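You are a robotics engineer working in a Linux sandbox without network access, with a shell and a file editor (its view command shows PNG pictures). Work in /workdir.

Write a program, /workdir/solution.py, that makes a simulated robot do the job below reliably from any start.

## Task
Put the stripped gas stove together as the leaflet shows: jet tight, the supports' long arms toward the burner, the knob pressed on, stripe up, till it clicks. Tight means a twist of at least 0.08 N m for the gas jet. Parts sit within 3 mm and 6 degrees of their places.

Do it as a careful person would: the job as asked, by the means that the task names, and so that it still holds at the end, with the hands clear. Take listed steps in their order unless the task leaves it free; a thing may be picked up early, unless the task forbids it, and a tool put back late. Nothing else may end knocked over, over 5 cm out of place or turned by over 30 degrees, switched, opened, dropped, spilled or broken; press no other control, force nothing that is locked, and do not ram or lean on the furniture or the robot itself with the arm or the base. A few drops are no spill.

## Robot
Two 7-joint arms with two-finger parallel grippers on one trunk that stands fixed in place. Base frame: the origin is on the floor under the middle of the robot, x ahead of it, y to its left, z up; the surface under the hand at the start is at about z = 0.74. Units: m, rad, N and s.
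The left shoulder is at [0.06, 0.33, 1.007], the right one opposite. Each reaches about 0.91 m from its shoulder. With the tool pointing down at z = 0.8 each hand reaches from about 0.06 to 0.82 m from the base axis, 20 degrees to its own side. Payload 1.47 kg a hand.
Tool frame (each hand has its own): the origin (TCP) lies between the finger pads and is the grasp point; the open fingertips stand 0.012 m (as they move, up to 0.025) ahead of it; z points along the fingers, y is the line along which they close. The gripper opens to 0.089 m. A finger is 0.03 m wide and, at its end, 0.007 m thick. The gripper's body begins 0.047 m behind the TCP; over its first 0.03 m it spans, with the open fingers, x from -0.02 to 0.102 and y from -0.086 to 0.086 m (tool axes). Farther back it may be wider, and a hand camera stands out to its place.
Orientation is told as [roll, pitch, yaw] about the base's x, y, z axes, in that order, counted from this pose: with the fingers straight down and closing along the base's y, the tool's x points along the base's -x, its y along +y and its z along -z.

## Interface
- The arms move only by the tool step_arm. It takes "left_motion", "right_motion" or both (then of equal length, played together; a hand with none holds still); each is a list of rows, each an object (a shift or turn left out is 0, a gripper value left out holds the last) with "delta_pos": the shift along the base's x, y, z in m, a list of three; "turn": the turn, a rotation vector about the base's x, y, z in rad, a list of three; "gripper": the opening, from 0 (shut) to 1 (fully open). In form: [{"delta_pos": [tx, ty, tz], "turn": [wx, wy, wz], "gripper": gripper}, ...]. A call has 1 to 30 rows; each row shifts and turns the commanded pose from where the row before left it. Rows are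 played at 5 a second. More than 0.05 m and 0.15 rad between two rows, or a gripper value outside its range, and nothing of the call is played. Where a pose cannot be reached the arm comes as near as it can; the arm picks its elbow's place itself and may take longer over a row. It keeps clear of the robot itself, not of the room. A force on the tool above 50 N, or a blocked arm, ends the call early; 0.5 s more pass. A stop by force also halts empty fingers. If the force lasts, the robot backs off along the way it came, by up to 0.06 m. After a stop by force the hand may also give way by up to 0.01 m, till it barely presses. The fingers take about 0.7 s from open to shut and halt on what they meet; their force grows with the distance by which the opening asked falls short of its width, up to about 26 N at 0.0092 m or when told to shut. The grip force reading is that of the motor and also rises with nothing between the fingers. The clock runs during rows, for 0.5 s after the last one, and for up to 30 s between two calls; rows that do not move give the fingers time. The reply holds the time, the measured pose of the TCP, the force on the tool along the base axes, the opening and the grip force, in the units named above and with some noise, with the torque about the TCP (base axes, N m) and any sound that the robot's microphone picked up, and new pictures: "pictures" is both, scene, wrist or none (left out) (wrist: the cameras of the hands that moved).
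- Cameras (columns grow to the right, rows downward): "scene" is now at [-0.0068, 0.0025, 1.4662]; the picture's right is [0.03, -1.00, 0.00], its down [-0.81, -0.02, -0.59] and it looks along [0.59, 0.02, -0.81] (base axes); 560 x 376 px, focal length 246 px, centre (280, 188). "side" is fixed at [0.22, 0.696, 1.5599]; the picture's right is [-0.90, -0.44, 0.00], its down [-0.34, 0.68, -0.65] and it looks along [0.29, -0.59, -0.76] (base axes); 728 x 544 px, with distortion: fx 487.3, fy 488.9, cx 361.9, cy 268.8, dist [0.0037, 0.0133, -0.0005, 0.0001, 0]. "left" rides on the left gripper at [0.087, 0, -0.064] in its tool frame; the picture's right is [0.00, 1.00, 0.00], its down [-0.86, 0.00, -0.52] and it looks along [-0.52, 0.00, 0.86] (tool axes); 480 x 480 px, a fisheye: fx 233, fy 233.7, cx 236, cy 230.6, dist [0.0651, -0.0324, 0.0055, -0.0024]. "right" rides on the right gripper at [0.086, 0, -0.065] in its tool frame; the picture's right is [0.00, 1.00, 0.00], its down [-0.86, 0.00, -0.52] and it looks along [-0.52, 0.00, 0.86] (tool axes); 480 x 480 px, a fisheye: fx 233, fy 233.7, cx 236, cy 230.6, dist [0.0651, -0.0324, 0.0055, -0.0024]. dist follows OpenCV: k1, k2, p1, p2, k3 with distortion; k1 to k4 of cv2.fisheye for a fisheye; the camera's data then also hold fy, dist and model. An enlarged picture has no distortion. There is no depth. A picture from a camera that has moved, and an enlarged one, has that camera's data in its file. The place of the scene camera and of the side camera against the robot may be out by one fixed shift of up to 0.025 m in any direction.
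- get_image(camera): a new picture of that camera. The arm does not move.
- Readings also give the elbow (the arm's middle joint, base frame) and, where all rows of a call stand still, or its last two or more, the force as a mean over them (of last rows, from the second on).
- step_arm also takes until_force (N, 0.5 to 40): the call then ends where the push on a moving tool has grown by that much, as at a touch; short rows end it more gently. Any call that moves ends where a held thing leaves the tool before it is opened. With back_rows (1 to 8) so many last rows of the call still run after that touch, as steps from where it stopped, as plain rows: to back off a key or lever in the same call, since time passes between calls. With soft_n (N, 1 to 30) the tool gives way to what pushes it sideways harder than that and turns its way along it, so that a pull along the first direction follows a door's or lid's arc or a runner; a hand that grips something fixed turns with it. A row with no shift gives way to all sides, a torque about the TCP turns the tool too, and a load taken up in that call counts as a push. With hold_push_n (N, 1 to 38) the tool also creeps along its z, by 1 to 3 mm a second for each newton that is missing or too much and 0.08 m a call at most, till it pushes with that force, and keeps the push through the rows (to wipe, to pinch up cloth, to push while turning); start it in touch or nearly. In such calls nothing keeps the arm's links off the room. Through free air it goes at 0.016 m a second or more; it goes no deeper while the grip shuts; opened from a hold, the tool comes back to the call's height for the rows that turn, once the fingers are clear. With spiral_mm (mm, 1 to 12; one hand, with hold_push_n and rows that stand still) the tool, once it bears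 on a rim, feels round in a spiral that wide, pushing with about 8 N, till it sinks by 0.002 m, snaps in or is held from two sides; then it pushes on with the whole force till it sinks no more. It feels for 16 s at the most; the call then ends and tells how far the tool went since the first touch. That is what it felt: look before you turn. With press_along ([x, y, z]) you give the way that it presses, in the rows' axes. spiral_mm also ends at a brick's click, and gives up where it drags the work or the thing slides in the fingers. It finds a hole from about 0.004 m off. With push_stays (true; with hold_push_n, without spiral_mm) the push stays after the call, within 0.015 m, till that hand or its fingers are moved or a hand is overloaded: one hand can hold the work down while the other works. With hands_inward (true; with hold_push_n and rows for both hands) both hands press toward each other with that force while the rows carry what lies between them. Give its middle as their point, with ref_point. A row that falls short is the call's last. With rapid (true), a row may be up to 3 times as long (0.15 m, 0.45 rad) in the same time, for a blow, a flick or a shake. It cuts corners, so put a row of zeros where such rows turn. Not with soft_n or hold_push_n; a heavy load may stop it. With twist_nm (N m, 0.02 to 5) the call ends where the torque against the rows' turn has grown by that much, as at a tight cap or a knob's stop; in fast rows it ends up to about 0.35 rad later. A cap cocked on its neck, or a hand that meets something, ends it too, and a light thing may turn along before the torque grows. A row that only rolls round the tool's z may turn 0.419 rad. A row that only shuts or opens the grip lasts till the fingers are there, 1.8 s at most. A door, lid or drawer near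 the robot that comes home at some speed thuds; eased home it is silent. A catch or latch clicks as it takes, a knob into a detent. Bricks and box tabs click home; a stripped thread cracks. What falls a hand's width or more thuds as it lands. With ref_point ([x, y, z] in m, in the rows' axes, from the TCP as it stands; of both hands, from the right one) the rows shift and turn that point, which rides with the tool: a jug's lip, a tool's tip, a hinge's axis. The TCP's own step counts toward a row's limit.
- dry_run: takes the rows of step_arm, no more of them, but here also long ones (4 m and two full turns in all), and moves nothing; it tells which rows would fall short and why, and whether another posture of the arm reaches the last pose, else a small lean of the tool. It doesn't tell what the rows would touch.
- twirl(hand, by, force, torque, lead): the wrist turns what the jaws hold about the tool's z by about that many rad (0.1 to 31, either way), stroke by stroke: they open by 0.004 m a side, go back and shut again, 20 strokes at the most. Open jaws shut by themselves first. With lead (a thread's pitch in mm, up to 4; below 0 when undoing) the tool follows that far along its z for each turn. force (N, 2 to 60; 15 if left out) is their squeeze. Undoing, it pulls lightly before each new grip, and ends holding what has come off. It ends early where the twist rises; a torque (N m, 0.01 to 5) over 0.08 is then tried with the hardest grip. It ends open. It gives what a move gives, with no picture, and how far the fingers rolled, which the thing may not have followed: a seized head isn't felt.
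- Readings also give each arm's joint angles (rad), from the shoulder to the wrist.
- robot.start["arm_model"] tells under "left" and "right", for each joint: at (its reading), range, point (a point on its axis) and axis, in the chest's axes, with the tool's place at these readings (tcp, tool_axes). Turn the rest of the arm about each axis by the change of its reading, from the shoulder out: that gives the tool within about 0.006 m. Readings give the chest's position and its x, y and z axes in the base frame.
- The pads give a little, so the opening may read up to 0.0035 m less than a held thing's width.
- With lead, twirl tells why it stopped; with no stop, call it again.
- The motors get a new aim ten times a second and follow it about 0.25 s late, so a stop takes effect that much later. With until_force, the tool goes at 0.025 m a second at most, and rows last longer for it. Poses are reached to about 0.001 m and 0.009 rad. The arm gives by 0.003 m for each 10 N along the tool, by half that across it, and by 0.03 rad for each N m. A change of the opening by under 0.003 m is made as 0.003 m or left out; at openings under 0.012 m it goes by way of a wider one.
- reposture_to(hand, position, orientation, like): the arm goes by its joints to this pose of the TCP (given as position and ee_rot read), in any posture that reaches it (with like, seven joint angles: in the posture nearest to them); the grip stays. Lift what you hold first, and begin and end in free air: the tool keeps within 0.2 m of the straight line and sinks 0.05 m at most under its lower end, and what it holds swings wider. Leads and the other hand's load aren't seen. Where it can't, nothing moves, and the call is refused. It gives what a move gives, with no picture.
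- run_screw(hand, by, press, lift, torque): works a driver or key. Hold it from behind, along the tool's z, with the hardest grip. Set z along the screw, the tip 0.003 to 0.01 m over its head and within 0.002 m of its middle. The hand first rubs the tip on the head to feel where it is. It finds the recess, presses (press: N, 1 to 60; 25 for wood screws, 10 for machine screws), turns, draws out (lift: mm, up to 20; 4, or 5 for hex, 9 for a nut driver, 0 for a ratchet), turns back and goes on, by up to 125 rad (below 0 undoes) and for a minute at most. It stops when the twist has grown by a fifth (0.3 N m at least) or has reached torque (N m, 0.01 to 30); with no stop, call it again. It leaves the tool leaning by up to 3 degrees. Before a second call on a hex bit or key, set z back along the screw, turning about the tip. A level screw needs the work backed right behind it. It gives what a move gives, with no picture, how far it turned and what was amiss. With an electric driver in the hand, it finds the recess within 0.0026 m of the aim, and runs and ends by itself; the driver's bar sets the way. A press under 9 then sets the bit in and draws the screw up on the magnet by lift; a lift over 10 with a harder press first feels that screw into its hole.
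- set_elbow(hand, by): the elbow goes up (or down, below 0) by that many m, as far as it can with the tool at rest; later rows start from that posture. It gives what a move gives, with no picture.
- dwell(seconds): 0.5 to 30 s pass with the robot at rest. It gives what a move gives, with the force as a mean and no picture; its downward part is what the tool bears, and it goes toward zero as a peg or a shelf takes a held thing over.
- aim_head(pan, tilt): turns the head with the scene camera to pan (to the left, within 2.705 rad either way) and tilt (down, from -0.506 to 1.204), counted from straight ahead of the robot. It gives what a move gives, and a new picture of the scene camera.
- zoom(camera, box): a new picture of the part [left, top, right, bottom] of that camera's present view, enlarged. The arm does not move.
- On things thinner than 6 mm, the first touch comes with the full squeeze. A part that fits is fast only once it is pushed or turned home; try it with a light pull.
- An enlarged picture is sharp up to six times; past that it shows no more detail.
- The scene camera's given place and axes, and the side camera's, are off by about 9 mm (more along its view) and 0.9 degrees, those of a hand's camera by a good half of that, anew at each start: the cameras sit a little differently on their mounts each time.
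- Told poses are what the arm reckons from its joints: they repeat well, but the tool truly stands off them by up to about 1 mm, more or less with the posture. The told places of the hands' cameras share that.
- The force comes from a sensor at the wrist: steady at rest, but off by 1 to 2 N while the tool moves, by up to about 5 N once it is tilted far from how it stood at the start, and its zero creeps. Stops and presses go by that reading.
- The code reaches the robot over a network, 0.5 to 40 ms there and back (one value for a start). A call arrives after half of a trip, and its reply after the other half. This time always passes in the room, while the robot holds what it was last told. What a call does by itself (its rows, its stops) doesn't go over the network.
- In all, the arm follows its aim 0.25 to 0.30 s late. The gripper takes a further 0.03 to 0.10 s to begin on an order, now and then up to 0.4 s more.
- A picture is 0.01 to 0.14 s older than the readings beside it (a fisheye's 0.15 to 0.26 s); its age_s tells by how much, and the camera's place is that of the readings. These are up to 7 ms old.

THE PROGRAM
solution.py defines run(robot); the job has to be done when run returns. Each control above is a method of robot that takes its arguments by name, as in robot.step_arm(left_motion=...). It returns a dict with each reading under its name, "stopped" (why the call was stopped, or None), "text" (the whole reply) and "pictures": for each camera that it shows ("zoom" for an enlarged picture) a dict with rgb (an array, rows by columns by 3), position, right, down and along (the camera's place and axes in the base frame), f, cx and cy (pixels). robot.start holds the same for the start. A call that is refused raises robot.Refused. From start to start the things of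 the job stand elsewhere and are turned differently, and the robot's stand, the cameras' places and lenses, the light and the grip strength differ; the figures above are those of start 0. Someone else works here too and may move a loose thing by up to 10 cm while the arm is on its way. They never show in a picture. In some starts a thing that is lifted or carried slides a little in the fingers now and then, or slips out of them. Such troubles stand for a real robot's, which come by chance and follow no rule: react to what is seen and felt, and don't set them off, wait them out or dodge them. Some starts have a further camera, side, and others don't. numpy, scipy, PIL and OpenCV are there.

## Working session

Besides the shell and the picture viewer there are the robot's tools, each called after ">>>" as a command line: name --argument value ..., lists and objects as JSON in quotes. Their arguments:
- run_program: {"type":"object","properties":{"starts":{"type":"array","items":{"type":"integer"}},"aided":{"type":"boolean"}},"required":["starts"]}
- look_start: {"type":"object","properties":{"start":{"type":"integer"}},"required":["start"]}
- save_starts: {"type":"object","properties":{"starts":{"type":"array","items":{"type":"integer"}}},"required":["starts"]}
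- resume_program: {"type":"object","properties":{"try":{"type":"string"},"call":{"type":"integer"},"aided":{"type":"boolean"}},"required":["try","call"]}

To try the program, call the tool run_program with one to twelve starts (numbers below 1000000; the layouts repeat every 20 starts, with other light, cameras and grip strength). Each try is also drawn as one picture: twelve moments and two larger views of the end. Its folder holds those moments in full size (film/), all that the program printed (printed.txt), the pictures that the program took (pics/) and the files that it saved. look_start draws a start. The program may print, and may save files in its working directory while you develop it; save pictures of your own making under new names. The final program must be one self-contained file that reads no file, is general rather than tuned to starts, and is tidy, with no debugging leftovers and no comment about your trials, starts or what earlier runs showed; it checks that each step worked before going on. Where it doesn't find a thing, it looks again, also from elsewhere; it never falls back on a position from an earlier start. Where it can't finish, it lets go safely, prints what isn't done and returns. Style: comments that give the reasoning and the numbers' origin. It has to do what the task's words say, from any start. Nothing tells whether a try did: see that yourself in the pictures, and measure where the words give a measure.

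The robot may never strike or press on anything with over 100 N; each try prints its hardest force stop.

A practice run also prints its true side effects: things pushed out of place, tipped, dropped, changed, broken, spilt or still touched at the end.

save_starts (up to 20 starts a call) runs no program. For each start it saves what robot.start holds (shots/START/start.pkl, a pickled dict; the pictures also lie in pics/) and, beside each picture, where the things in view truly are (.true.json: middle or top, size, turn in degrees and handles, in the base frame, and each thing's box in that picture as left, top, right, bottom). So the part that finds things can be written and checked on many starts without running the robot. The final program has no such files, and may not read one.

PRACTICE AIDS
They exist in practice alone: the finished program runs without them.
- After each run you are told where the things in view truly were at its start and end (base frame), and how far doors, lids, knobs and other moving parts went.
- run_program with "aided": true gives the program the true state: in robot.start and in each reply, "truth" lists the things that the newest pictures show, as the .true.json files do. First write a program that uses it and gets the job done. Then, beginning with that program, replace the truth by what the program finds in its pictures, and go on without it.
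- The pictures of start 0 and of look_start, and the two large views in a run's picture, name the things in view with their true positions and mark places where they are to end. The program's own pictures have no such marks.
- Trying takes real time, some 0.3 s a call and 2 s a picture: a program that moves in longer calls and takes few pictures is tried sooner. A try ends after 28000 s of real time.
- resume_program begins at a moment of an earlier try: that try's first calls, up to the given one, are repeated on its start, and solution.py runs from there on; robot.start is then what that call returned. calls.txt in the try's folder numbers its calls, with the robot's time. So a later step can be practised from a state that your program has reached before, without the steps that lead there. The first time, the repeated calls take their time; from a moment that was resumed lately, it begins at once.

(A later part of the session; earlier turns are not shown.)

```bash
cd /workdir; cat src/c_arm.py src/d_bench.py
```

```text
# ---------------------------------------------------------------------------
# One arm: its readings, its moves and its camera.
# ---------------------------------------------------------------------------

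class Stuck(Exception):
    """The job can't be finished."""


class Lost(Stuck):
    """A part isn't where it should be; it can be looked for and taken anew."""


def strides(a, b):
    """The length of a move in mean rows of 30 mm or 0.09 rad; easing makes the longest 1.5 times that."""
    distance, angle = gap(a, b)
    return max(distance / (30 * MM), angle / 0.09)


def eased(rows):
    s = np.linspace(0, 1, 2 + int(rows))[1:]
    return s * s * (3 - 2 * s)


class Load:
    """A part in the fingers."""

    def __init__(self, thing, hold, pose, width):
        self.thing, self.hold, self.width = thing, hold, width
        self.pose = pose  # in the tool's frame
        self.out = Z  # the way to draw it clear of where it is

    def blocks(self, tool):
        return [block.at(tool @ self.pose) for block in self.thing.kind.blocks]


def hand_blocks(tool, opening):
    return [block.at(tool) for block in finger_blocks(opening) + BODY + [WRIST]]


class Arm:
    def __init__(self, robot, side):
        self.robot, self.side = robot, side
        self.chain = Chain(robot.start, side)
        self.lens = robot.start["pictures"][side]
        self.mount = MOUNT
        self.load = None
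        self.aim, self.heard, self.zero = None, [], np.zeros(3)
        self.read(robot.start)

    def read(self, reply):
        def get(name):
            return np.array(reply[f"{self.side}_{name}"], float)

        self.pose = frame(Rotation.from_euler("xyz", get("ee_rot")).as_matrix(), get("position")) @ DOWN
        self.joints, self.opening = get("joint angles"), float(get("opening"))
        self.force, self.moment = get("wrist_force"), get("moment")
        self.reply = reply
        self.heard += [row for row in reply["text"].splitlines() if row.startswith("heard")]
        # Rows count from the commanded pose. After a stop that lies where the tool has come to rest.
        if self.aim is None or reply["stopped"]:
            self.aim = self.pose
        if self.load and (self.opening < self.load.width - 3 * MM or "left the tool" in reply["text"]):
            raise Lost(f"the {self.unload().name} slipped from the fingers")
        return reply

    def unload(self):
        """The held part is the bench's again; it is taken to be where the hand has it."""
        load, self.load = self.load, None
        load.thing.pose = self.pose @ load.pose
        return load.thing

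    def play(self, poses, opening=None, **options):
        """Go through these poses, one a row; returns why it was stopped, or None."""
        for first in range(0, len(poses), 30):
            rows = []
            for pose in poses[first:first + 30]:
                rows.append({"delta_pos": (pose[:3, 3] - self.aim[:3, 3]).tolist(),
                             "turn": turn_between(self.aim, pose).tolist()})
                self.aim = pose
            if opening is not None:
                rows[0]["gripper"] = float(np.clip(opening / OPEN, 0, 1))
            if self.read(self.robot.step_arm(**{f"{self.side}_motion": rows}, **options))["stopped"]:
                return self.reply["stopped"]
        return None

    def move(self, goal, opening=None, **options):
        """A straight move that eases in and out."""
        s = eased(strides(self.aim, goal))
        return self.play(between(self.aim, goal, s), opening, **options)

    def follow(self, postures, goal=None):
        """Go through the poses of these closely spaced postures, easing in and out."""
        poses = self.chain.forward(postures)[0]
        way = np.cumsum([0] + [strides(a, b) + 1e-6 for a, b in zip(poses, poses[1:])])
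        at = eased(way[-1]) * way[-1]
        poses = list(self.chain.forward(np.transpose([np.interp(at, way, joint) for joint in postures.T]))[0])
        return self.play(poses if goal is None else poses[:-1] + [goal])

    def rest(self):
        self.read(self.robot.dwell(seconds=0.5))

    def settle(self):
        """Come to rest in free air. The joints' steps miss the aim by about 0.5 mm at random;
        going half way toward each reading keeps a lasting error from building up."""
        self.rest()
        self.aim, self.zero = between(self.aim, self.pose, [0.5])[0], self.force

    def grip(self, opening):
        self.read(self.robot.step_arm(**{f"{self.side}_motion": [{"gripper": float(np.clip(opening / OPEN, 0, 1))}]}))

    def reposture(self, goal, like):
        angles = Rotation.from_matrix((goal @ DOWN)[:3, :3]).as_euler("xyz")
        self.aim = goal
        self.read(self.robot.reposture_to(hand=self.side, position=goal[:3, 3].tolist(),
                                          orientation=angles.tolist(), like=[float(a) for a in like]))

    def press(self, goal, force, step=MM):
        """Creep toward the goal till the push has grown by that force; True at such a touch.
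        A stop comes 0.25 s late, so 1 mm rows (5 mm/s) add only about 4 N."""
        start, way = self.aim, goal[:3, 3] - self.aim[:3, 3]
        rows = max(1, math.ceil(np.linalg.norm(way) / step))
        if not self.play(between(start, goal, np.linspace(0, 1, rows + 1)[1:]), until_force=force):
            return False
        self.aim = between(start, goal, [(self.pose[:3, 3] - start[:3, 3]) @ way / (way @ way)])[0]
        return True

    def lean(self, push):
        """One step toward pushing with that force, and with none across it; returns what is still missing.
        Joints and servos together give about 0.5 mm a newton, so 0.3 mm a newton can't overshoot."""
        self.play([moved(self.aim, 0.3 * MM * (push + self.force - self.zero))])
        self.rest()
        return np.linalg.norm(push + self.force - self.zero)

    def balls(self):
        """The hand and what it holds, in the tool's frame."""
        balls = hand_balls(self.opening)
        return balls if self.load is None else np.vstack([balls, carried([self.load.pose], self.load.thing.kind.balls)[0]])

    def blocks(self):
        """The forearm, the hand and what it holds, for the other arm to keep clear of."""
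        elbow, wrist = self.chain.forward(self.joints[None])[2][0, [3, 5]]
        forearm = cylinder(FOREARM / MM, (-60, np.linalg.norm(wrist - elbow) / MM + 60)).at(facing(wrist - elbow, elbow))
        return [forearm] + hand_blocks(self.pose, self.opening) + (self.load.blocks(self.pose) if self.load else [])

    def room(self, q, balls, blocks):
        """In each posture, the distance of the hand and the forearm from each block."""
        tool, _, joints = self.chain.forward(q)
        s = np.linspace(0, 1, 8)[:, None]
        forearm = joints[:, None, 3] * s + joints[:, None, 5] * (1 - s)
        forearm = np.concatenate([forearm, np.full((len(q), 8, 1), FOREARM)], 2)
        return np.minimum(clearance(carried(tool, balls), blocks), clearance(forearm, blocks))

    def costs(self, poses, balls, blocks):
        """How awkward each pose is: little room, a stretched arm, a swung elbow, the wrist near its stop."""
        q, reached = self.chain.solve(poses)
        costs = np.full(len(q), np.inf)
        if reached.any():
            q = q[reached]
            room = self.room(q, balls, blocks)
            tight = (np.maximum(0, 1 - room / (12 * MM)) ** 2).sum(1) * 6
            posture = (np.maximum(0, 1.1 - q[:, 3]) / 0.2) ** 2 + (q[:, 2] / 0.2) ** 2
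            posture += (np.maximum(0, np.abs(q[:, 6]) - 2.2) / 0.3) ** 2 + 0.02 * (q[:, 6] - self.joints[6]) ** 2
            costs[reached] = np.where(room.min(1) > 0.3 * MM, tight + posture, np.inf)
        return costs

    def cover(self, pose):
        """What of the hand stands in the camera's way with the tool at that pose."""
        return [block.at(pose) for block in finger_blocks(self.opening) + [PALM]]

    def zoom(self, box):
        return self.robot.zoom(camera=self.side, box=[int(edge) for edge in box])["pictures"]["zoom"]

    def look(self, point, radius, cover):
        """A picture of what lies within that radius of the point; None if that is out of view."""
        camera = self.pose @ self.mount
        local = apply(inverse(camera), point)
        if angle_between(local, Z) > 1.0:
            return None
        spread = radius / np.linalg.norm(local)
        half = max(40, round(self.lens["f"] * spread))  # a box of 80 px is as sharp as it gets
        if half > 110:
            along = unit(point - camera[:3, 3])
            down = unit(np.cross(along, camera[:3, 0]))
            axes = np.array([np.cross(down, along), down, along]).T
            return self.wide_view(axes, 300, 2 * round(300 * min(1.2, 1.1 * spread)), cover)
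        corner = np.clip(np.rint(fisheye_pixels(self.lens, local)) - half, 0, 480 - 2 * half)
        picture = self.zoom([*corner, *corner + 2 * half])
        return View(picture["rgb"], camera, picture["f"], (picture["cx"], picture["cy"]), cover)

    def wide_view(self, axes, focal, size, cover):
        picture = self.robot.get_image(camera=self.side)["pictures"][self.side]
        return straightened(picture, self.pose @ self.mount, axes, focal, size, cover)


# ---------------------------------------------------------------------------
# The bench: where the things are, how they are found, and how a hand gets about.
# ---------------------------------------------------------------------------

class Thing:
    def __init__(self, name, kind):
        self.name, self.kind = name, kind
        self.pose = None  # not known yet, or in a hand
        self.score = 0.0  # how well it was recognised
        self.standing = True  # upright at its usual height; else it may lie anyhow
        self.fitted = False  # whether it belongs to the assembled stove
        self.home = None  # where it last stood
        self.failed = []  # tool poses at which it couldn't be taken

    def blocks(self):
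        return [] if self.pose is None else [block.at(self.pose) for block in self.kind.blocks]

    def middle(self):
        return apply(self.pose, self.kind.shape.middle)


NADIR = np.array([-Y, -X, -Z]).T
TOP = Block((0, 2000), (-2000, 2000), (-50, -2)).at(shift(z=TABLE))  # 2 mm low, so that it hides no thing's foot
# Where a hand stands to look over the bench, 75 mm above the leaflet's top. The first
# stations cover what the arms can reach; the others are for what those didn't show.
STATIONS = ((0.5, 0.16), (0.33, 0.46), (0.33, -0.17), (0.56, -0.15), (0.22, 0.38), (0.55, 0.42),
            (0.42, -0.38), (0.58, 0.0), (0.62, 0.24), (0.2, 0.55), (0.2, 0.0), (0.64, -0.3))
# How a pose may be out in its three shifts and turns; a standing thing's height only by the arm's own error.
STANDING = [5 * MM, 5 * MM, 0.5 * MM, 0.001, 0.001, 0.1]
LYING = [5 * MM] * 3 + [0.1] * 3
FOUND = 0.45  # bare wood matches under a third of an outline, the right thing over half


def station(x, y):
    """The tool leans forward by the camera's own 30 degrees, so that it looks straight down."""
    return shift(np.clip(x, 0.2, 0.66), np.clip(y, -0.65, 0.65), 1.08) @ turn(-Y * math.pi / 6) @ turn(Z * math.pi) @ DOWN


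def parked(side):
    return station(0.3, 0.5 if side == "left" else -0.45)


def raised(pose, height, shoulder, pull):
    """The pose lifted to that height and drawn in toward the shoulder."""
    inward = unit((shoulder - pose[:3, 3]) * [1, 1, 0])
    return moved(pose, Z * max(0, height - pose[2, 3]) + inward * pull)


def match(kind, pose, views, slack, standing=True, guises=1):
    """The thing's pose within slack of the given one, and the share of its outline that the views show."""
    if not views:
        return pose, 0.0
    shape, pixel = kind.shape, views[0].pixel(pose[:3, 3])
    reach = max(1.2 * MM, 3 * pixel)
    if not standing:
        pivot, angle = frame(origin=apply(pose, shape.middle)), min(0.15, 0.6 * slack / shape.radius)
        axes = pose[:3, :3].T[:3 if kind.ways else 2]  # a round thing keeps its turn about its own axis
        poses = [pivot @ turn(by) @ inverse(pivot) @ pose for by in grid(angle, angle, axes)]
        return refine(shape, search(shape, poses, views, slack, slack / 3, (X, Y, Z)), views, LYING, reach)
    fits, turns = [], kind.turns(slack, guises)
    for lift in (0, -1.5 * MM, 1.5 * MM):  # each arm errs by up to 1 mm, which shows from close by
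        found = search(shape, [moved(pose, Z * lift) @ t for t in turns], views, slack, max(2 * pixel, slack / 8))
        found, share = refine(shape, found, views, STANDING, reach)
        fits.append((share - 0.1 * (lift != 0), found, share))
        if share > 0.65 or slack > 12 * MM:
            break
    return max(fits, key=operator.itemgetter(0))[1:]


class Bench:
    def __init__(self, robot):
        self.arms = {side: Arm(robot, side) for side in ("left", "right")}
        self.things = []
        self.fixtures = [TOP]

    def add(self, name, kind):
        self.things.append(Thing(name, kind))
        return self.things[-1]

    def other(self, arm):
        return self.arms["left" if arm.side == "right" else "right"]

    def nearer(self, y):
        return self.arms["left" if y > 0 else "right"]

    def blocks(self, *but):
        return self.fixtures + [block for thing in self.things if thing not in but for block in thing.blocks()]

    def around(self, arm):
        """All that this arm has to keep clear of."""
        return self.blocks() + self.other(arm).blocks()

    # -- Getting about ------------------------------------------------------

    def wake(self):
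        """Both arms go to the sides, elbows up, and each camera finds its true place on its hand."""
        for arm in (self.arms["right"], self.arms["left"]):
            arm.reposture(parked(arm.side), arm.chain.solve([parked(arm.side)])[0][0])
        for arm in self.arms.values():
            arm.grip(OPEN)
            pictures = [arm.zoom(box) for box in FINGER_BOXES]
            self.travel(arm, station(0.36, 0.3 if arm.side == "left" else -0.25))  # for another background
            arm.mount = find_mount(pictures + [arm.zoom(box) for box in FINGER_BOXES])

    def route(self, arm, goal):
        """Postures on a way to the goal that goes up, across and down, 20 mm clear of everything
        that isn't nearer at an end. A load is carried as low as that allows; on a longer way an
        empty hand keeps above whatever may lie about unseen."""
        balls, blocks = arm.balls(), self.around(arm)
        hang = arm.pose[2, 3] - apply(arm.pose, balls[:, :3])[:, 2].min()
        lowest = 0 if arm.load or gap(arm.aim, goal)[0] < 0.1 else 0.13
        best = (-np.inf, None)
        for pull, over in itertools.product((0, 0.04, 0.12), (0, 0.05, 0.08, 0.105, 0.135, 0.2, 0.3)):
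            corners = [raised(pose, TABLE + over + hang, arm.chain.shoulder, pull) for pose in (arm.aim, goal)]
            q, reached = arm.chain.solve([arm.aim, *corners, goal])
            if over >= lowest and reached[1:].all():
                legs = [np.linspace(a, b, 2 + int(np.abs(b - a).max() / 0.03)) for a, b in zip(q, q[1:])]
                room = arm.room(np.vstack(legs), balls, blocks)
                spare = (room.min(0) - np.minimum(20 * MM, room[[0, -1]].min(0) - 2 * MM)).min()
                if spare >= 0:
                    return legs
                if room.min() > MM:
                    best = max(best, (spare, legs), key=lambda entry: entry[0])
        if best[1] is None:
            raise Lost(f"the {arm.side} hand has no free way")
        return best[1]

    def park(self, arm):
        if gap(arm.aim, parked(arm.side))[0] > 0.01:
            self.go(arm, parked(arm.side))

    def travel(self, arm, goal):
        """Go to the goal; the other arm first makes way, unless it is holding something."""
        if not self.other(arm).load:
            self.park(self.other(arm))
        self.go(arm, goal)

    def go(self, arm, goal):
        distance, angle = gap(arm.aim, goal)
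        if distance < 0.03 and angle < 0.3:
            arm.move(goal)
        else:
            up, across, down = self.route(arm, goal)
            arm.follow(np.vstack([up, across]))
            # Along rows the arm picks its own elbow; up here there is room to set it back.
            if not arm.reply["stopped"] and np.abs(arm.joints - down[0]).max() > 0.35:
                arm.reposture(arm.chain.forward(down[:1])[0][0], down[0])
            if not arm.reply["stopped"]:
                arm.follow(down, goal)
        if not arm.reply["stopped"] and gap(arm.pose, goal)[0] > 3 * MM:
            arm.play([goal] * 5)  # near full stretch it falls behind its rows
        if arm.reply["stopped"] or gap(arm.pose, goal)[0] > 5 * MM:
            arm.aim = arm.pose
            raise Lost(f"the {arm.side} hand didn't get there")
        arm.settle()

    def stand_over(self, x, y):
        """Bring the nearer hand to the station there, and return it."""
        arm = self.nearer(y)
        self.travel(arm, station(x, y))
        return arm

    # -- Seeing -------------------------------------------------------------

    def in_the_way(self, arm, thing):
        """What may hide the thing from this arm's camera. What a fallen thing lies on is taken
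        8 mm lower, or a match that had sunk into it would lose the edges that could lift it out."""
        blocks = [block.at(shift(z=0 if thing.standing else -8 * MM)) for block in self.blocks(thing)]
        return arm.cover(arm.pose) + blocks + self.other(arm).cover(self.other(arm).pose)

    def pictures(self, arm, thing, pose, slack):
        """Views of the thing at about that pose: all of it, and the middle of a big one sharp."""
        shape, cover = thing.kind.shape, self.in_the_way(arm, thing)
        views = [arm.look(apply(pose, shape.middle), shape.radius + slack + 3 * MM, cover)]
        if thing.kind in (STOVE, PAN, COVER):
            views.append(arm.look(apply(pose, shape.middle * Z), 0.06, cover))
        return [view for view in views if view is not None]

    def stereo(self, arm, thing, pose, tool):
        """Views from that pose of the tool and from 55 mm beside it: together they show
        heights, and the face of a plate that the fingers point at edge on."""
        beside = [tool @ shift(0, side * 55 * MM, -back) for side in (-1, 1) for back in (0, 0.03)]
        costs = arm.costs(beside, arm.balls(), self.around(arm))
        stops, views = [beside[costs.argmin()], tool] if costs.min() < np.inf else [tool], []
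        for stop in stops[::-1] if tool is arm.aim else stops:
            self.travel(arm, stop)
            views += self.pictures(arm, thing, pose, 8 * MM)
        return views

    def scan(self, arm, wanted, least):
        """Look for these standing things from where the hand is; each keeps its best match so far.
        Only where the colours are at least so likely is a sharp picture taken."""
        view = arm.wide_view(NADIR, 260, 760, arm.cover(arm.pose))
        likeness = likenesses(view)
        for index, thing in enumerate(wanted):
            free = view.unhidden(view.cover + self.blocks(*wanted[index:])[len(self.fixtures):])
            for colour, pose in proposals(thing.kind, view, likeness, free, 3):
                if colour > max((thing.score + 0.12) ** 2, 0.85 if thing.kind is LEAFLET else least):
                    views = self.pictures(arm, thing, pose, 0.024)
                    pose, share = match(thing.kind, pose, views, 0.024, guises=thing.kind.guises)
                    if share > FOUND and share * colour ** 0.5 > thing.score:
                        thing.pose, thing.score = pose, share * colour ** 0.5
            for smaller in wanted[index + 1:]:
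                if smaller.score and any(block.distance(smaller.middle()) < 0 for block in thing.blocks()):
                    smaller.pose, smaller.score = None, 0.0  # that was a piece of this one

    def survey(self):
        """Look from station after station till all things are recognised well."""
        for count, (x, y) in enumerate(STATIONS):
            # Once all the bench has been seen, a fair match will do, and colours that glare has bleached.
            enough, least = (0.65, 0.5) if count < 4 else (0.45, 0.22)
            missing = [thing for thing in self.things if thing.score < enough]
            if missing:
                self.scan(self.stand_over(x, y), missing, least)

    def measure(self, arm, thing, slack):
        """Correct a standing thing's pose from where the hand is; False where it isn't there."""
        pose, share = match(thing.kind, thing.pose, self.pictures(arm, thing, thing.pose, slack), slack)
        if share < FOUND:
            return False
        if thing.fitted:
            # The stove and what sits in it move as one. This also hands the
            # measuring arm's own error, up to 1 mm, on to all their places.
            change = pose @ inverse(thing.pose)
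            for part in self.things:
                if part.fitted:
                    part.pose = change @ part.pose
        thing.pose = pose
        return True

    def vantage(self, arm, goal, thing):
        """A pose at or near the goal from which the camera sees much of the thing."""
        poses = [moved(goal, aside + Z * up) for up in (0, 0.05, 0.1) for aside in grid(0.08, 0.04)]
        shape, others, merits = thing.kind.shape, self.blocks(thing), []
        for pose, cost in zip(poses, arm.costs(poses, arm.balls(), self.blocks())):
            camera = pose @ arm.mount
            points = apply(thing.pose, shape.outline(thing.pose, camera[:3, 3])[:, :3])
            seen = unit(apply(inverse(camera), points))[:, 2] > 0.6  # within 53 degrees of its axis
            for block in arm.cover(pose) + others:
                seen &= ~block.hides(camera[:3, 3], points, MM)
            ahead = angle_between(thing.middle() - camera[:3, 3], camera[:3, 2]) < 0.95
            merits.append(ahead * min(seen.mean(), 0.5) - gap(pose, goal)[0] - (cost > 20))
        return poses[np.argmax(merits)]

    def examine(self, thing, x, y):
        """The likeliest pose of a thing that lies anyhow near that spot, and how likely it is."""
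        spot, views = np.array([x, y, TABLE + 0.03]), []
        for back, aside in ((0.16, 0.13), (0.16, -0.13), (0.02, 0)):
            arm = self.nearer(y)
            self.travel(arm, station(min(x, 0.72) - back, y + aside))
            views.insert(0, arm.look(spot, SPOT + thing.kind.shape.radius, self.in_the_way(arm, thing)))
        twins = [other.pose for other in self.things if other.kind is thing.kind and other is not thing and other.pose is not None]
        return recognise(thing, views, self.blocks(thing), twins)

    def find(self, thing):
        """Look for a part that has fallen or been moved, in growing circles round its last place."""
        last = np.array([0.5, 0.1, 0]) if thing.pose is None else thing.middle()
        thing.standing = thing.fitted = False
        for x, y, _ in last + sorted(grid(0.6, 1.5 * SPOT), key=np.linalg.norm):
            if 0.2 < x < 0.95 and abs(y) < 0.7:
                score, pose = self.examine(thing, x, y)
                if score > 0.4:  # chance matches on the stove's own edges stay under 0.3
                    thing.pose = pose
                    return
        thing.pose = None
        raise Stuck(f"the {thing.name} isn't to be found")
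```

```bash
cd /workdir; cat src/e_hands.py
```

```text
# ---------------------------------------------------------------------------
# Ways to hold the parts.
# ---------------------------------------------------------------------------

class Hold:
    """A way to take an upright part from above. In mm, in the part's frame: its width between
    the fingers, the point between their tips, the play on each side of it as they come down,
    and the floor under them. Yaws and the greatest lean are in degrees."""

    def __init__(self, width, tips, play=6, floor=-99, yaws=range(0, 360, 15), lean=30, cost=0, axes=np.eye(4)):
        self.width, self.opening = width * MM, min(OPEN, (width + 2 * play) * MM)
        self.tips, self.floor, self.cost, self.axes = np.array(tips) * MM, floor * MM, cost, axes
        self.yaws = np.radians(yaws)
        self.tilts = np.radians([t for t in (0, 10, -10, 20, -20, 30, -30) if abs(t) <= lean])

    def grasp(self, yaw, tilt):
        """The tool's pose in the part's frame. A tilt lowers one corner of the 31 mm wide fingers."""
        lift = max(0, self.floor + 15.5 * MM * abs(math.sin(tilt)) - self.tips[2])
        return self.axes @ flat(*self.tips + Z * lift, yaw) @ turn(Y * tilt) @ DOWN @ shift(z=-tip_lead(self.width))


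class Pinch(Hold):
    """A way to pick up a part that has fallen over: from whichever side is now uppermost.
    It may also go for a point that lies short by so many mm of the one given: a disc's edge."""

    def __init__(self, width, tips, short=0, **options):
        super().__init__(width, tips, play=4, **options)
        self.short = short * MM

    def grasps(self, pose, floor):
        """With the part at that pose: costs and grasps that reach up to 12 mm past the point, as the floor allows."""
        for yaw, tilt, aside in itertools.product(self.yaws, np.arange(24) * math.tau / 24, (0, -1, 1)):
            grasp = self.grasp(yaw, tilt) @ shift(12 * MM * aside, 0, -self.short)
            x, y, z, height = (pose @ grasp @ shift(z=tip_lead(self.width)))[2]
            if z < -0.75:
                lowest = height - 15.5 * MM * abs(x) - (self.opening / 2 + 7.7 * MM) * abs(y)
                depth = min(12 * MM, (lowest - floor - 0.3 * MM) / -z)
                if depth > 0.7 * MM:
                    yield self.cost + 8 * MM / depth + 2 * abs(aside) + 8 * (1 + z), grasp @ shift(z=depth)


# The hand can only lean about the line along which it closes, so long parts have a second
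# hold, end to end, for when the arm has to lean the other way to reach them. The jet's
# second hold leaves room for the other hand's fingers.
HOLDS = {
    JET: [Hold(16, (0, 0, 3), lean=0), Hold(16, (0, 0, 9), lean=0, cost=9)],  # upright, to be screwed on
    IGNITER: [Hold(12, (0, 0, 30), play=7)],
    PAN: [Hold(51.2, (0, 0, 4), floor=4, lean=20)],  # by its collar
    CUP: [Hold(56, (0, 0, 38))],
    CROWN: [Hold(58, (0, 0, 6.5), floor=2)],
    CAP: [Hold(59, (0, 0, 6.5), floor=2)],
    SUPPORT: [Hold(3.8, (0, 0, 28), play=7, floor=20, yaws=(0, 180)),
              Hold(77.7, (-7, 0, 38), play=3.5, yaws=(90, 270), cost=6)],
    COVER: [Hold(13.7, (0, 0, 12.5), play=7, floor=12, yaws=(90, 270)),  # by its handle
            Hold(55.6, (0, 0, 12.5), floor=12, yaws=(0, 180), cost=3)],
    KNOB: [Hold(9.2, (0, -35, -7), play=5, yaws=(90, 270), lean=0)],  # by its bar, 1.5 mm clear of its body
}
PINCHES = {
    JET: [Pinch(16, (0, 0, 3))],
    IGNITER: [Pinch(12, (0, 0, 10))],
    CUP: [Pinch(28, (0, 0, 15)), Pinch(11.2, (0, 45.3, 0), 26, yaws=(0, 180), cost=4, axes=FACE_FRONT)],
    CROWN: [Pinch(58, (0, 0, 11)), Pinch(16, (0, 8, 0), 23, yaws=(0, 180), cost=4, axes=FACE_FRONT)],
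    CAP: [Pinch(59, (0, 0, 10))],
    SUPPORT: [Pinch(25.6, (0, 0, 8), yaws=(90, 270)), Pinch(77.7, (-7, 0, 46), yaws=(90, 270), cost=2),
              Pinch(48.6, (0, 24.3, 0), yaws=(0, 180), cost=1, axes=FACE_FRONT)]
    + [Pinch(3.8, tips, yaws=(0, 180)) for tips in ((0, 0, 6), (-39, 0, 46), (27, 0, 46))],
    KNOB: [Pinch(39.8, (0, 0, 8), axes=FACE_FRONT), Pinch(9.2, (0, -23, -6), yaws=(90, 270))],
}

# A plan holds a part with a grasp, and turns it by way about its own axis at the seat.
Plan = collections.namedtuple("Plan", "cost arm hold grasp way")


def backed(tool, by=70 * MM):
    """The tool drawn back along its fingers; from 70 mm the camera has the part in the middle of its view."""
    return tool @ shift(z=-by)


class Seat:
    """A part's place: its pose in the frame of a host, and a mark that shows where the host is.
    Along its way out, in mm: it first meets anything at entry and stops by itself at short.
    A part that has slid down in the fingers seems to stop early; up to sure it may be let go."""

    def __init__(self, host, local, entry, sure=15, short=0, out=Z, mark=None):
        self.host, self.local, self.out, self.mark = host, local, out, mark or host
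        self.entry, self.sure, self.short = entry * MM, sure * MM, short * MM

    def pose(self, out=0.0):
        return self.host.pose @ self.local @ frame(origin=self.out * out)

    def hover(self):
        return self.pose(self.entry + 22 * MM)

    def inward(self):
        return -self.pose()[:3, :3] @ self.out

    def missing(self, pose):
        """How far a part at that pose still has to go in."""
        return (self.pose(self.short)[:3, 3] - pose[:3, 3]) @ self.inward()


class Planner(Bench):
    def puts(self, arm, thing, seat):
        """The plans with which this arm reaches the seat."""
        plans, blocks = [], self.blocks(thing)
        for hold in HOLDS[thing.kind]:
            balls, count = hand_balls(hold.opening), len(hold.yaws)
            step = count // (thing.kind.ways or count)
            for tilt in hold.tilts:
                grasps = [hold.grasp(yaw, tilt) for yaw in hold.yaws]
                tools = [stop @ grasp for stop in (seat.pose(), seat.hover()) for grasp in grasps]
                costs = arm.costs(tools + [backed(tool) for tool in tools[:count]], balls, blocks).reshape(3, -1).sum(0)
                for i, grasp in enumerate(grasps):
                    # A part that is the same when turned round may go in whichever way is handiest.
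                    k = i % step + step * costs[i % step::step].argmin()
                    way = turn(Z * (hold.yaws[k] - hold.yaws[i]))
                    plans.append(Plan(hold.cost + (tilt / 0.2) ** 2 + costs[k], arm, hold, grasp, way))
        return [plan for plan in plans if plan.cost < np.inf]

    def pinches(self, arm, thing):
        """The pinches with which the closing fingers meet no other bit of the part first."""
        plans, floor = [], apply(thing.pose, thing.kind.balls[:, :3])[:, 2].min()
        for pinch in PINCHES.get(thing.kind, []):
            balls = hand_balls(pinch.width + 4 * MM)
            for cost, grasp in pinch.grasps(thing.pose, floor):
                if clearance(carried([grasp], balls), thing.kind.blocks).min() > MM:
                    plans.append(Plan(cost, arm, pinch, grasp, None))
        return plans

    def takes(self, plans, thing, pose):
        """Those of the plans that can take the part at that pose, the handiest first."""
        priced = []
        for (arm, hold), group in itertools.groupby(plans, key=lambda plan: (plan.arm, plan.hold)):
            group = list(group)
            tools = [pose @ plan.grasp for plan in group]
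            stops = tools + [backed(tool) for tool in tools] + [moved(tool, Z * 0.05) for tool in tools]
            costs = arm.costs(stops, hand_balls(hold.opening), self.blocks(thing)).reshape(3, -1).sum(0)
            for plan, tool, cost in zip(group, tools, costs):
                failures = sum(strides(tool, failed) < 4 and gap(tool, failed)[0] < 0.02 for failed in thing.failed)
                priced.append(plan._replace(cost=plan.cost + cost + 15 * failures))
        return sorted((plan for plan in priced if plan.cost < np.inf), key=lambda plan: plan.cost)

    def plan(self, thing, pose, seat):
        """The handiest way for one hand to bring the thing from that pose to the seat."""
        plans = self.takes([plan for arm in self.arms.values() for plan in self.puts(arm, thing, seat)], thing, pose)
        return plans[0] if plans else Plan(np.inf, None, None, None, None)

    def way_to(self, seat, things, spare_seats):
        """The thing that is handiest to bring to the seat, and the seats it goes through: where
        no one hold reaches both ends, it is set down in a spare seat and taken anew."""
        options = [(self.plan(thing, thing.pose, seat).cost, thing, [seat]) for thing in things]
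        for spare in spare_seats if min(option[0] for option in options) > 8 else ():
            onward = 8 + self.plan(things[0], spare.pose(), seat).cost
            options += [(onward + self.plan(thing, thing.pose, spare).cost, thing, [spare, seat]) for thing in things]
        return min(options, key=lambda option: option[0])[1:]

    def relay(self, thing, seat):
        """For a part that has fallen over: a plan to pick it up, a pose at which to hold it
        out, and a plan for the other hand to take it there the right way up. None if there is none."""
        pairs = []
        for giver in self.arms.values():
            seconds = self.puts(self.other(giver), thing, seat)
            clouds = [carried([plan.grasp, backed(plan.grasp, 0.03)], hand_balls(plan.hold.opening)).reshape(-1, 4)
                      for plan in seconds]
            found = 0
            for first in self.takes(self.pinches(giver, thing), thing, thing.pose) if seconds else ():
                blocks = hand_blocks(first.grasp, first.hold.opening) + hand_blocks(first.grasp, first.hold.width)
                rooms = [clearance(cloud[None], blocks).min() for cloud in clouds]
                costs = [plan.cost + 30 * MM / room if room > 1.5 * MM else np.inf for plan, room in zip(seconds, rooms)]
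                if min(costs) < np.inf:
                    pairs.append((first.cost + min(costs), first, seconds[np.argmin(costs)]))
                    found += 1
                    if found == 6:
                        break
        best = (np.inf, None)
        for cost, first, second in sorted(pairs, key=lambda pair: pair[0]):
            if cost + 12 < best[0]:
                more, meeting = self.meeting(thing, first, second)
                best = min(best, (cost + more, (first, meeting, second)), key=lambda entry: entry[0])
        return best[1]

    def meeting(self, thing, first, second):
        """The cost and the pose of the best place to pass the part: low, near to where it
        lies, with each hand coming from its own side."""
        left, right = sorted((first, second), key=lambda plan: plan.arm.side)
        across = facing(right.grasp[:3, 2] - left.grasp[:3, 2], thing.kind.shape.middle)
        poses = []
        for yaw, roll, spin in itertools.product((0, -0.6, 0.6), (0, -0.5, 0.5), np.arange(12) * math.tau / 12):
            attitude = turn(Z * yaw) @ turn(X * (roll - math.pi / 2)) @ turn(Z * spin) @ inverse(across)
            if all(z < 0.2 and x > -0.3 for x, _, z, _ in ((attitude @ plan.grasp)[:, 2] for plan in (left, right))):
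                poses += [shift(x, y, TABLE + z) @ attitude
                          for x in (0.38, 0.52) for y in (-0.25, -0.12, 0, 0.15, 0.3) for z in (0.07, 0.12, 0.19)]
        poses = np.array(poses).reshape(-1, 4, 4)
        costs = 30 * (poses[:, 2, 3] - TABLE) + 10 * np.linalg.norm(poses[:, :2, 3] - thing.pose[:2, 3], axis=1)
        for plan, back in itertools.product((first, second), (0, 70 * MM)):
            balls = np.vstack([hand_balls(plan.hold.opening), carried([inverse(plan.grasp)], thing.kind.balls)[0]])
            open_ = costs < np.inf
            if open_.any():
                costs[open_] += plan.arm.costs(poses[open_] @ backed(plan.grasp, back), balls, self.blocks(thing))
        return (costs.min(), poses[costs.argmin()]) if len(poses) else (np.inf, None)


# ---------------------------------------------------------------------------
# Taking a part and setting it in its place.
# ---------------------------------------------------------------------------

# Where to try a part that stops early, in mm. The second try lands on the rim for certain
# and so tells how low the part hangs; the later steps are under the width of the chamfers.
FEEL_AROUND = np.array([(0, 0), (0, 7), (0, 0)] + [point[:2] for point in circle(1.3, 0, 4) + circle(2.6, 0, 8)])


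class Hands(Planner):
    def sight(self, arm, seat, tool):
        """Measure where the seat is, from about that pose of the tool."""
        self.travel(arm, self.vantage(arm, tool, seat.mark))
        if not self.measure(arm, seat.mark, 8 * MM):
            raise Lost(f"the {seat.mark.name} has moved")

    def take(self, thing, plan):
        """Take the part from where it stands or lies, or from the other hand."""
        arm, hold, grasp, giver = plan.arm, plan.hold, plan.grasp, self.other(plan.arm)
        thing.failed.append(thing.pose @ grasp)
        arm.grip(hold.opening)
        views = self.stereo(arm, thing, thing.pose, backed(thing.pose @ grasp))
        pose, share = match(thing.kind, thing.pose, views, 12 * MM if giver.load else 8 * MM, thing.standing)
        if share < FOUND:
            raise Lost(f"the {thing.name} has moved")
        thing.pose = pose
        arm.move(backed(pose @ grasp, 40 * MM))
        if arm.press(pose @ grasp, 6, 4 * MM) and gap(arm.pose, pose @ grasp)[0] > 2.5 * MM:
            raise Lost(f"the fingers met something on their way to the {thing.name}")
        arm.settle()
        if thing.standing:
            thing.home = pose
            if refine(thing.kind.shape, pose, self.pictures(arm, thing, pose, 4 * MM), STANDING)[1] < 0.8 * FOUND:
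                raise Lost(f"the {thing.name} has moved")
        arm.grip(0)
        arm.rest()
        if not -4 * MM < arm.opening - hold.width < 2 * MM:  # the pads give by up to 3.5 mm
            raise Lost(f"the fingers didn't close on the {thing.name}")
        # The fingers have centred it and, unless it is round there, squared it up.
        pose = inverse(arm.pose) @ pose
        pose[1, 3] = inverse(grasp)[1, 3]
        if len(hold.yaws) == 2:
            pose = turn(turn_between(pose, inverse(grasp)) * [1, 0, 1]) @ pose
        arm.load = Load(thing, hold, pose, arm.opening)
        if giver.load:
            self.let_go(giver)
        elif arm.press(moved(arm.aim, Z * 30 * MM), 15, 4 * MM):  # the heaviest part weighs under 5 N
            self.let_go(arm)
            raise Lost(f"the {thing.name} is caught")
        thing.pose, thing.fitted, thing.failed = None, False, []

    def pass_over(self, thing, first, meeting, second):
        self.take(thing, first)
        self.travel(first.arm, meeting @ first.grasp)
        thing.pose, thing.standing = first.arm.pose @ first.arm.load.pose, False
        self.take(thing, second)

    def pick_up(self, thing):
        """Take a part in whatever way it can be taken, if there is one."""
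        plans = self.takes([plan for arm in self.arms.values() for plan in self.pinches(arm, thing)], thing, thing.pose)
        if plans:
            self.take(thing, plans[0])

    def see_load(self, arm):
        """Correct how low the held part hangs, from a picture of it."""
        shape, pose = arm.load.thing.kind.shape, arm.pose @ arm.load.pose
        views = [arm.look(apply(pose, shape.middle), shape.radius + 12 * MM, arm.cover(arm.pose))]
        slid = search(shape, [pose], views, 14 * MM, 1.5 * MM, [Z])
        slid, share = refine(shape, slid, views, [0.2 * MM, 0.2 * MM, 3 * MM, 0.01, 0.01, 0.002])
        if share > FOUND and gap(slid, pose)[0] > MM:
            arm.load.pose = inverse(arm.pose) @ slid

    def put(self, arm, seat, way):
        """Bring the held part into its seat. Where it stops early, feel for the way in."""
        self.travel(arm, seat.hover() @ way @ inverse(arm.load.pose))
        across = np.array([X, np.cross(seat.out, X)]) * MM
        arm.load.out, highest = -seat.inward(), 0.0
        for offset in FEEL_AROUND:
            if not seat.out[2]:  # on a level way in, a part that has slid down would miss
                self.see_load(arm)
            tool = frame(origin=offset @ across) @ way @ inverse(arm.load.pose)
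            arm.move(seat.hover() @ tool)
            arm.settle()
            for force in (4, 7):  # the firmer push lets a chamfer lead it in
                if not arm.press(seat.pose(-5 * MM) @ tool, force):
                    raise Lost(f"the {arm.load.thing.name} met no seat")
                missing = seat.missing(arm.pose @ arm.load.pose)
                if missing < 2.2 * MM:
                    return
            if missing < max(seat.sure, highest - 0.6 * (seat.entry - seat.short)):
                return
            highest = max(highest, missing)
            arm.move(seat.hover() @ tool)
        raise Lost(f"the {arm.load.thing.name} doesn't go in")

    def let_go(self, arm):
        opening = arm.load.hold.opening
        arm.unload()
        arm.grip(opening)
        arm.move(backed(arm.aim))
        arm.settle()

    def set_down(self, arm):
        """Put the held part back where it stood, or else on a free spot; leave it where it is if it is fast."""
        load, balls = arm.load, arm.balls()
        if not arm.press(moved(arm.aim, load.out * 30 * MM), 8, 2 * MM):
            hang = arm.pose[2, 3] - apply(arm.pose, balls[:, :3])[:, 2].min()
            spots = [frame(arm.aim[:3, :3], (x, y, TABLE + hang)) for x in np.arange(0.38, 0.7, 0.05) for y in np.arange(-0.25, 0.5, 0.05)]
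            costs = [20 + 10 * gap(spot, arm.aim)[0] for spot in spots]
            if load.thing.home is not None:
                spots, costs = spots + [load.thing.home @ inverse(load.pose)], costs + [0]
            spots = [moved(spot, Z * 30 * MM) for spot in spots]
            self.travel(arm, spots[(costs + arm.costs(spots, balls, self.around(arm))).argmin()])
            arm.press(moved(arm.aim, -Z * 40 * MM), 4)
        self.let_go(arm)

    def check(self, arm, thing, seat, way):
        """See that the part sits at its place, within the 3 mm and 6 degrees allowed less what the camera may err."""
        def sits():
            place = seat.pose() @ way
            angle = angle_between(pose[:3, 2], Z) if thing.kind.ways == 0 else gap(pose, place)[1]
            return share > FOUND and gap(pose @ middle, place @ middle)[0] < 2.2 * MM and angle < 0.08

        middle = frame(origin=thing.kind.shape.middle)
        views = self.stereo(arm, thing, thing.pose, arm.aim)
        level, _ = match(thing.kind, seat.pose() @ way, views, 4 * MM)
        pose, share = refine(thing.kind.shape, level, views, [5 * MM, 5 * MM, 2 * MM, 0.03, 0.03, 0.1])
        if not sits():
            self.sight(arm, seat, arm.aim)  # the stove may have been nudged along with it
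        if not sits():
            raise Lost(f"the {thing.name} doesn't sit in its place")
        thing.pose, thing.fitted, thing.standing = level, True, True
```

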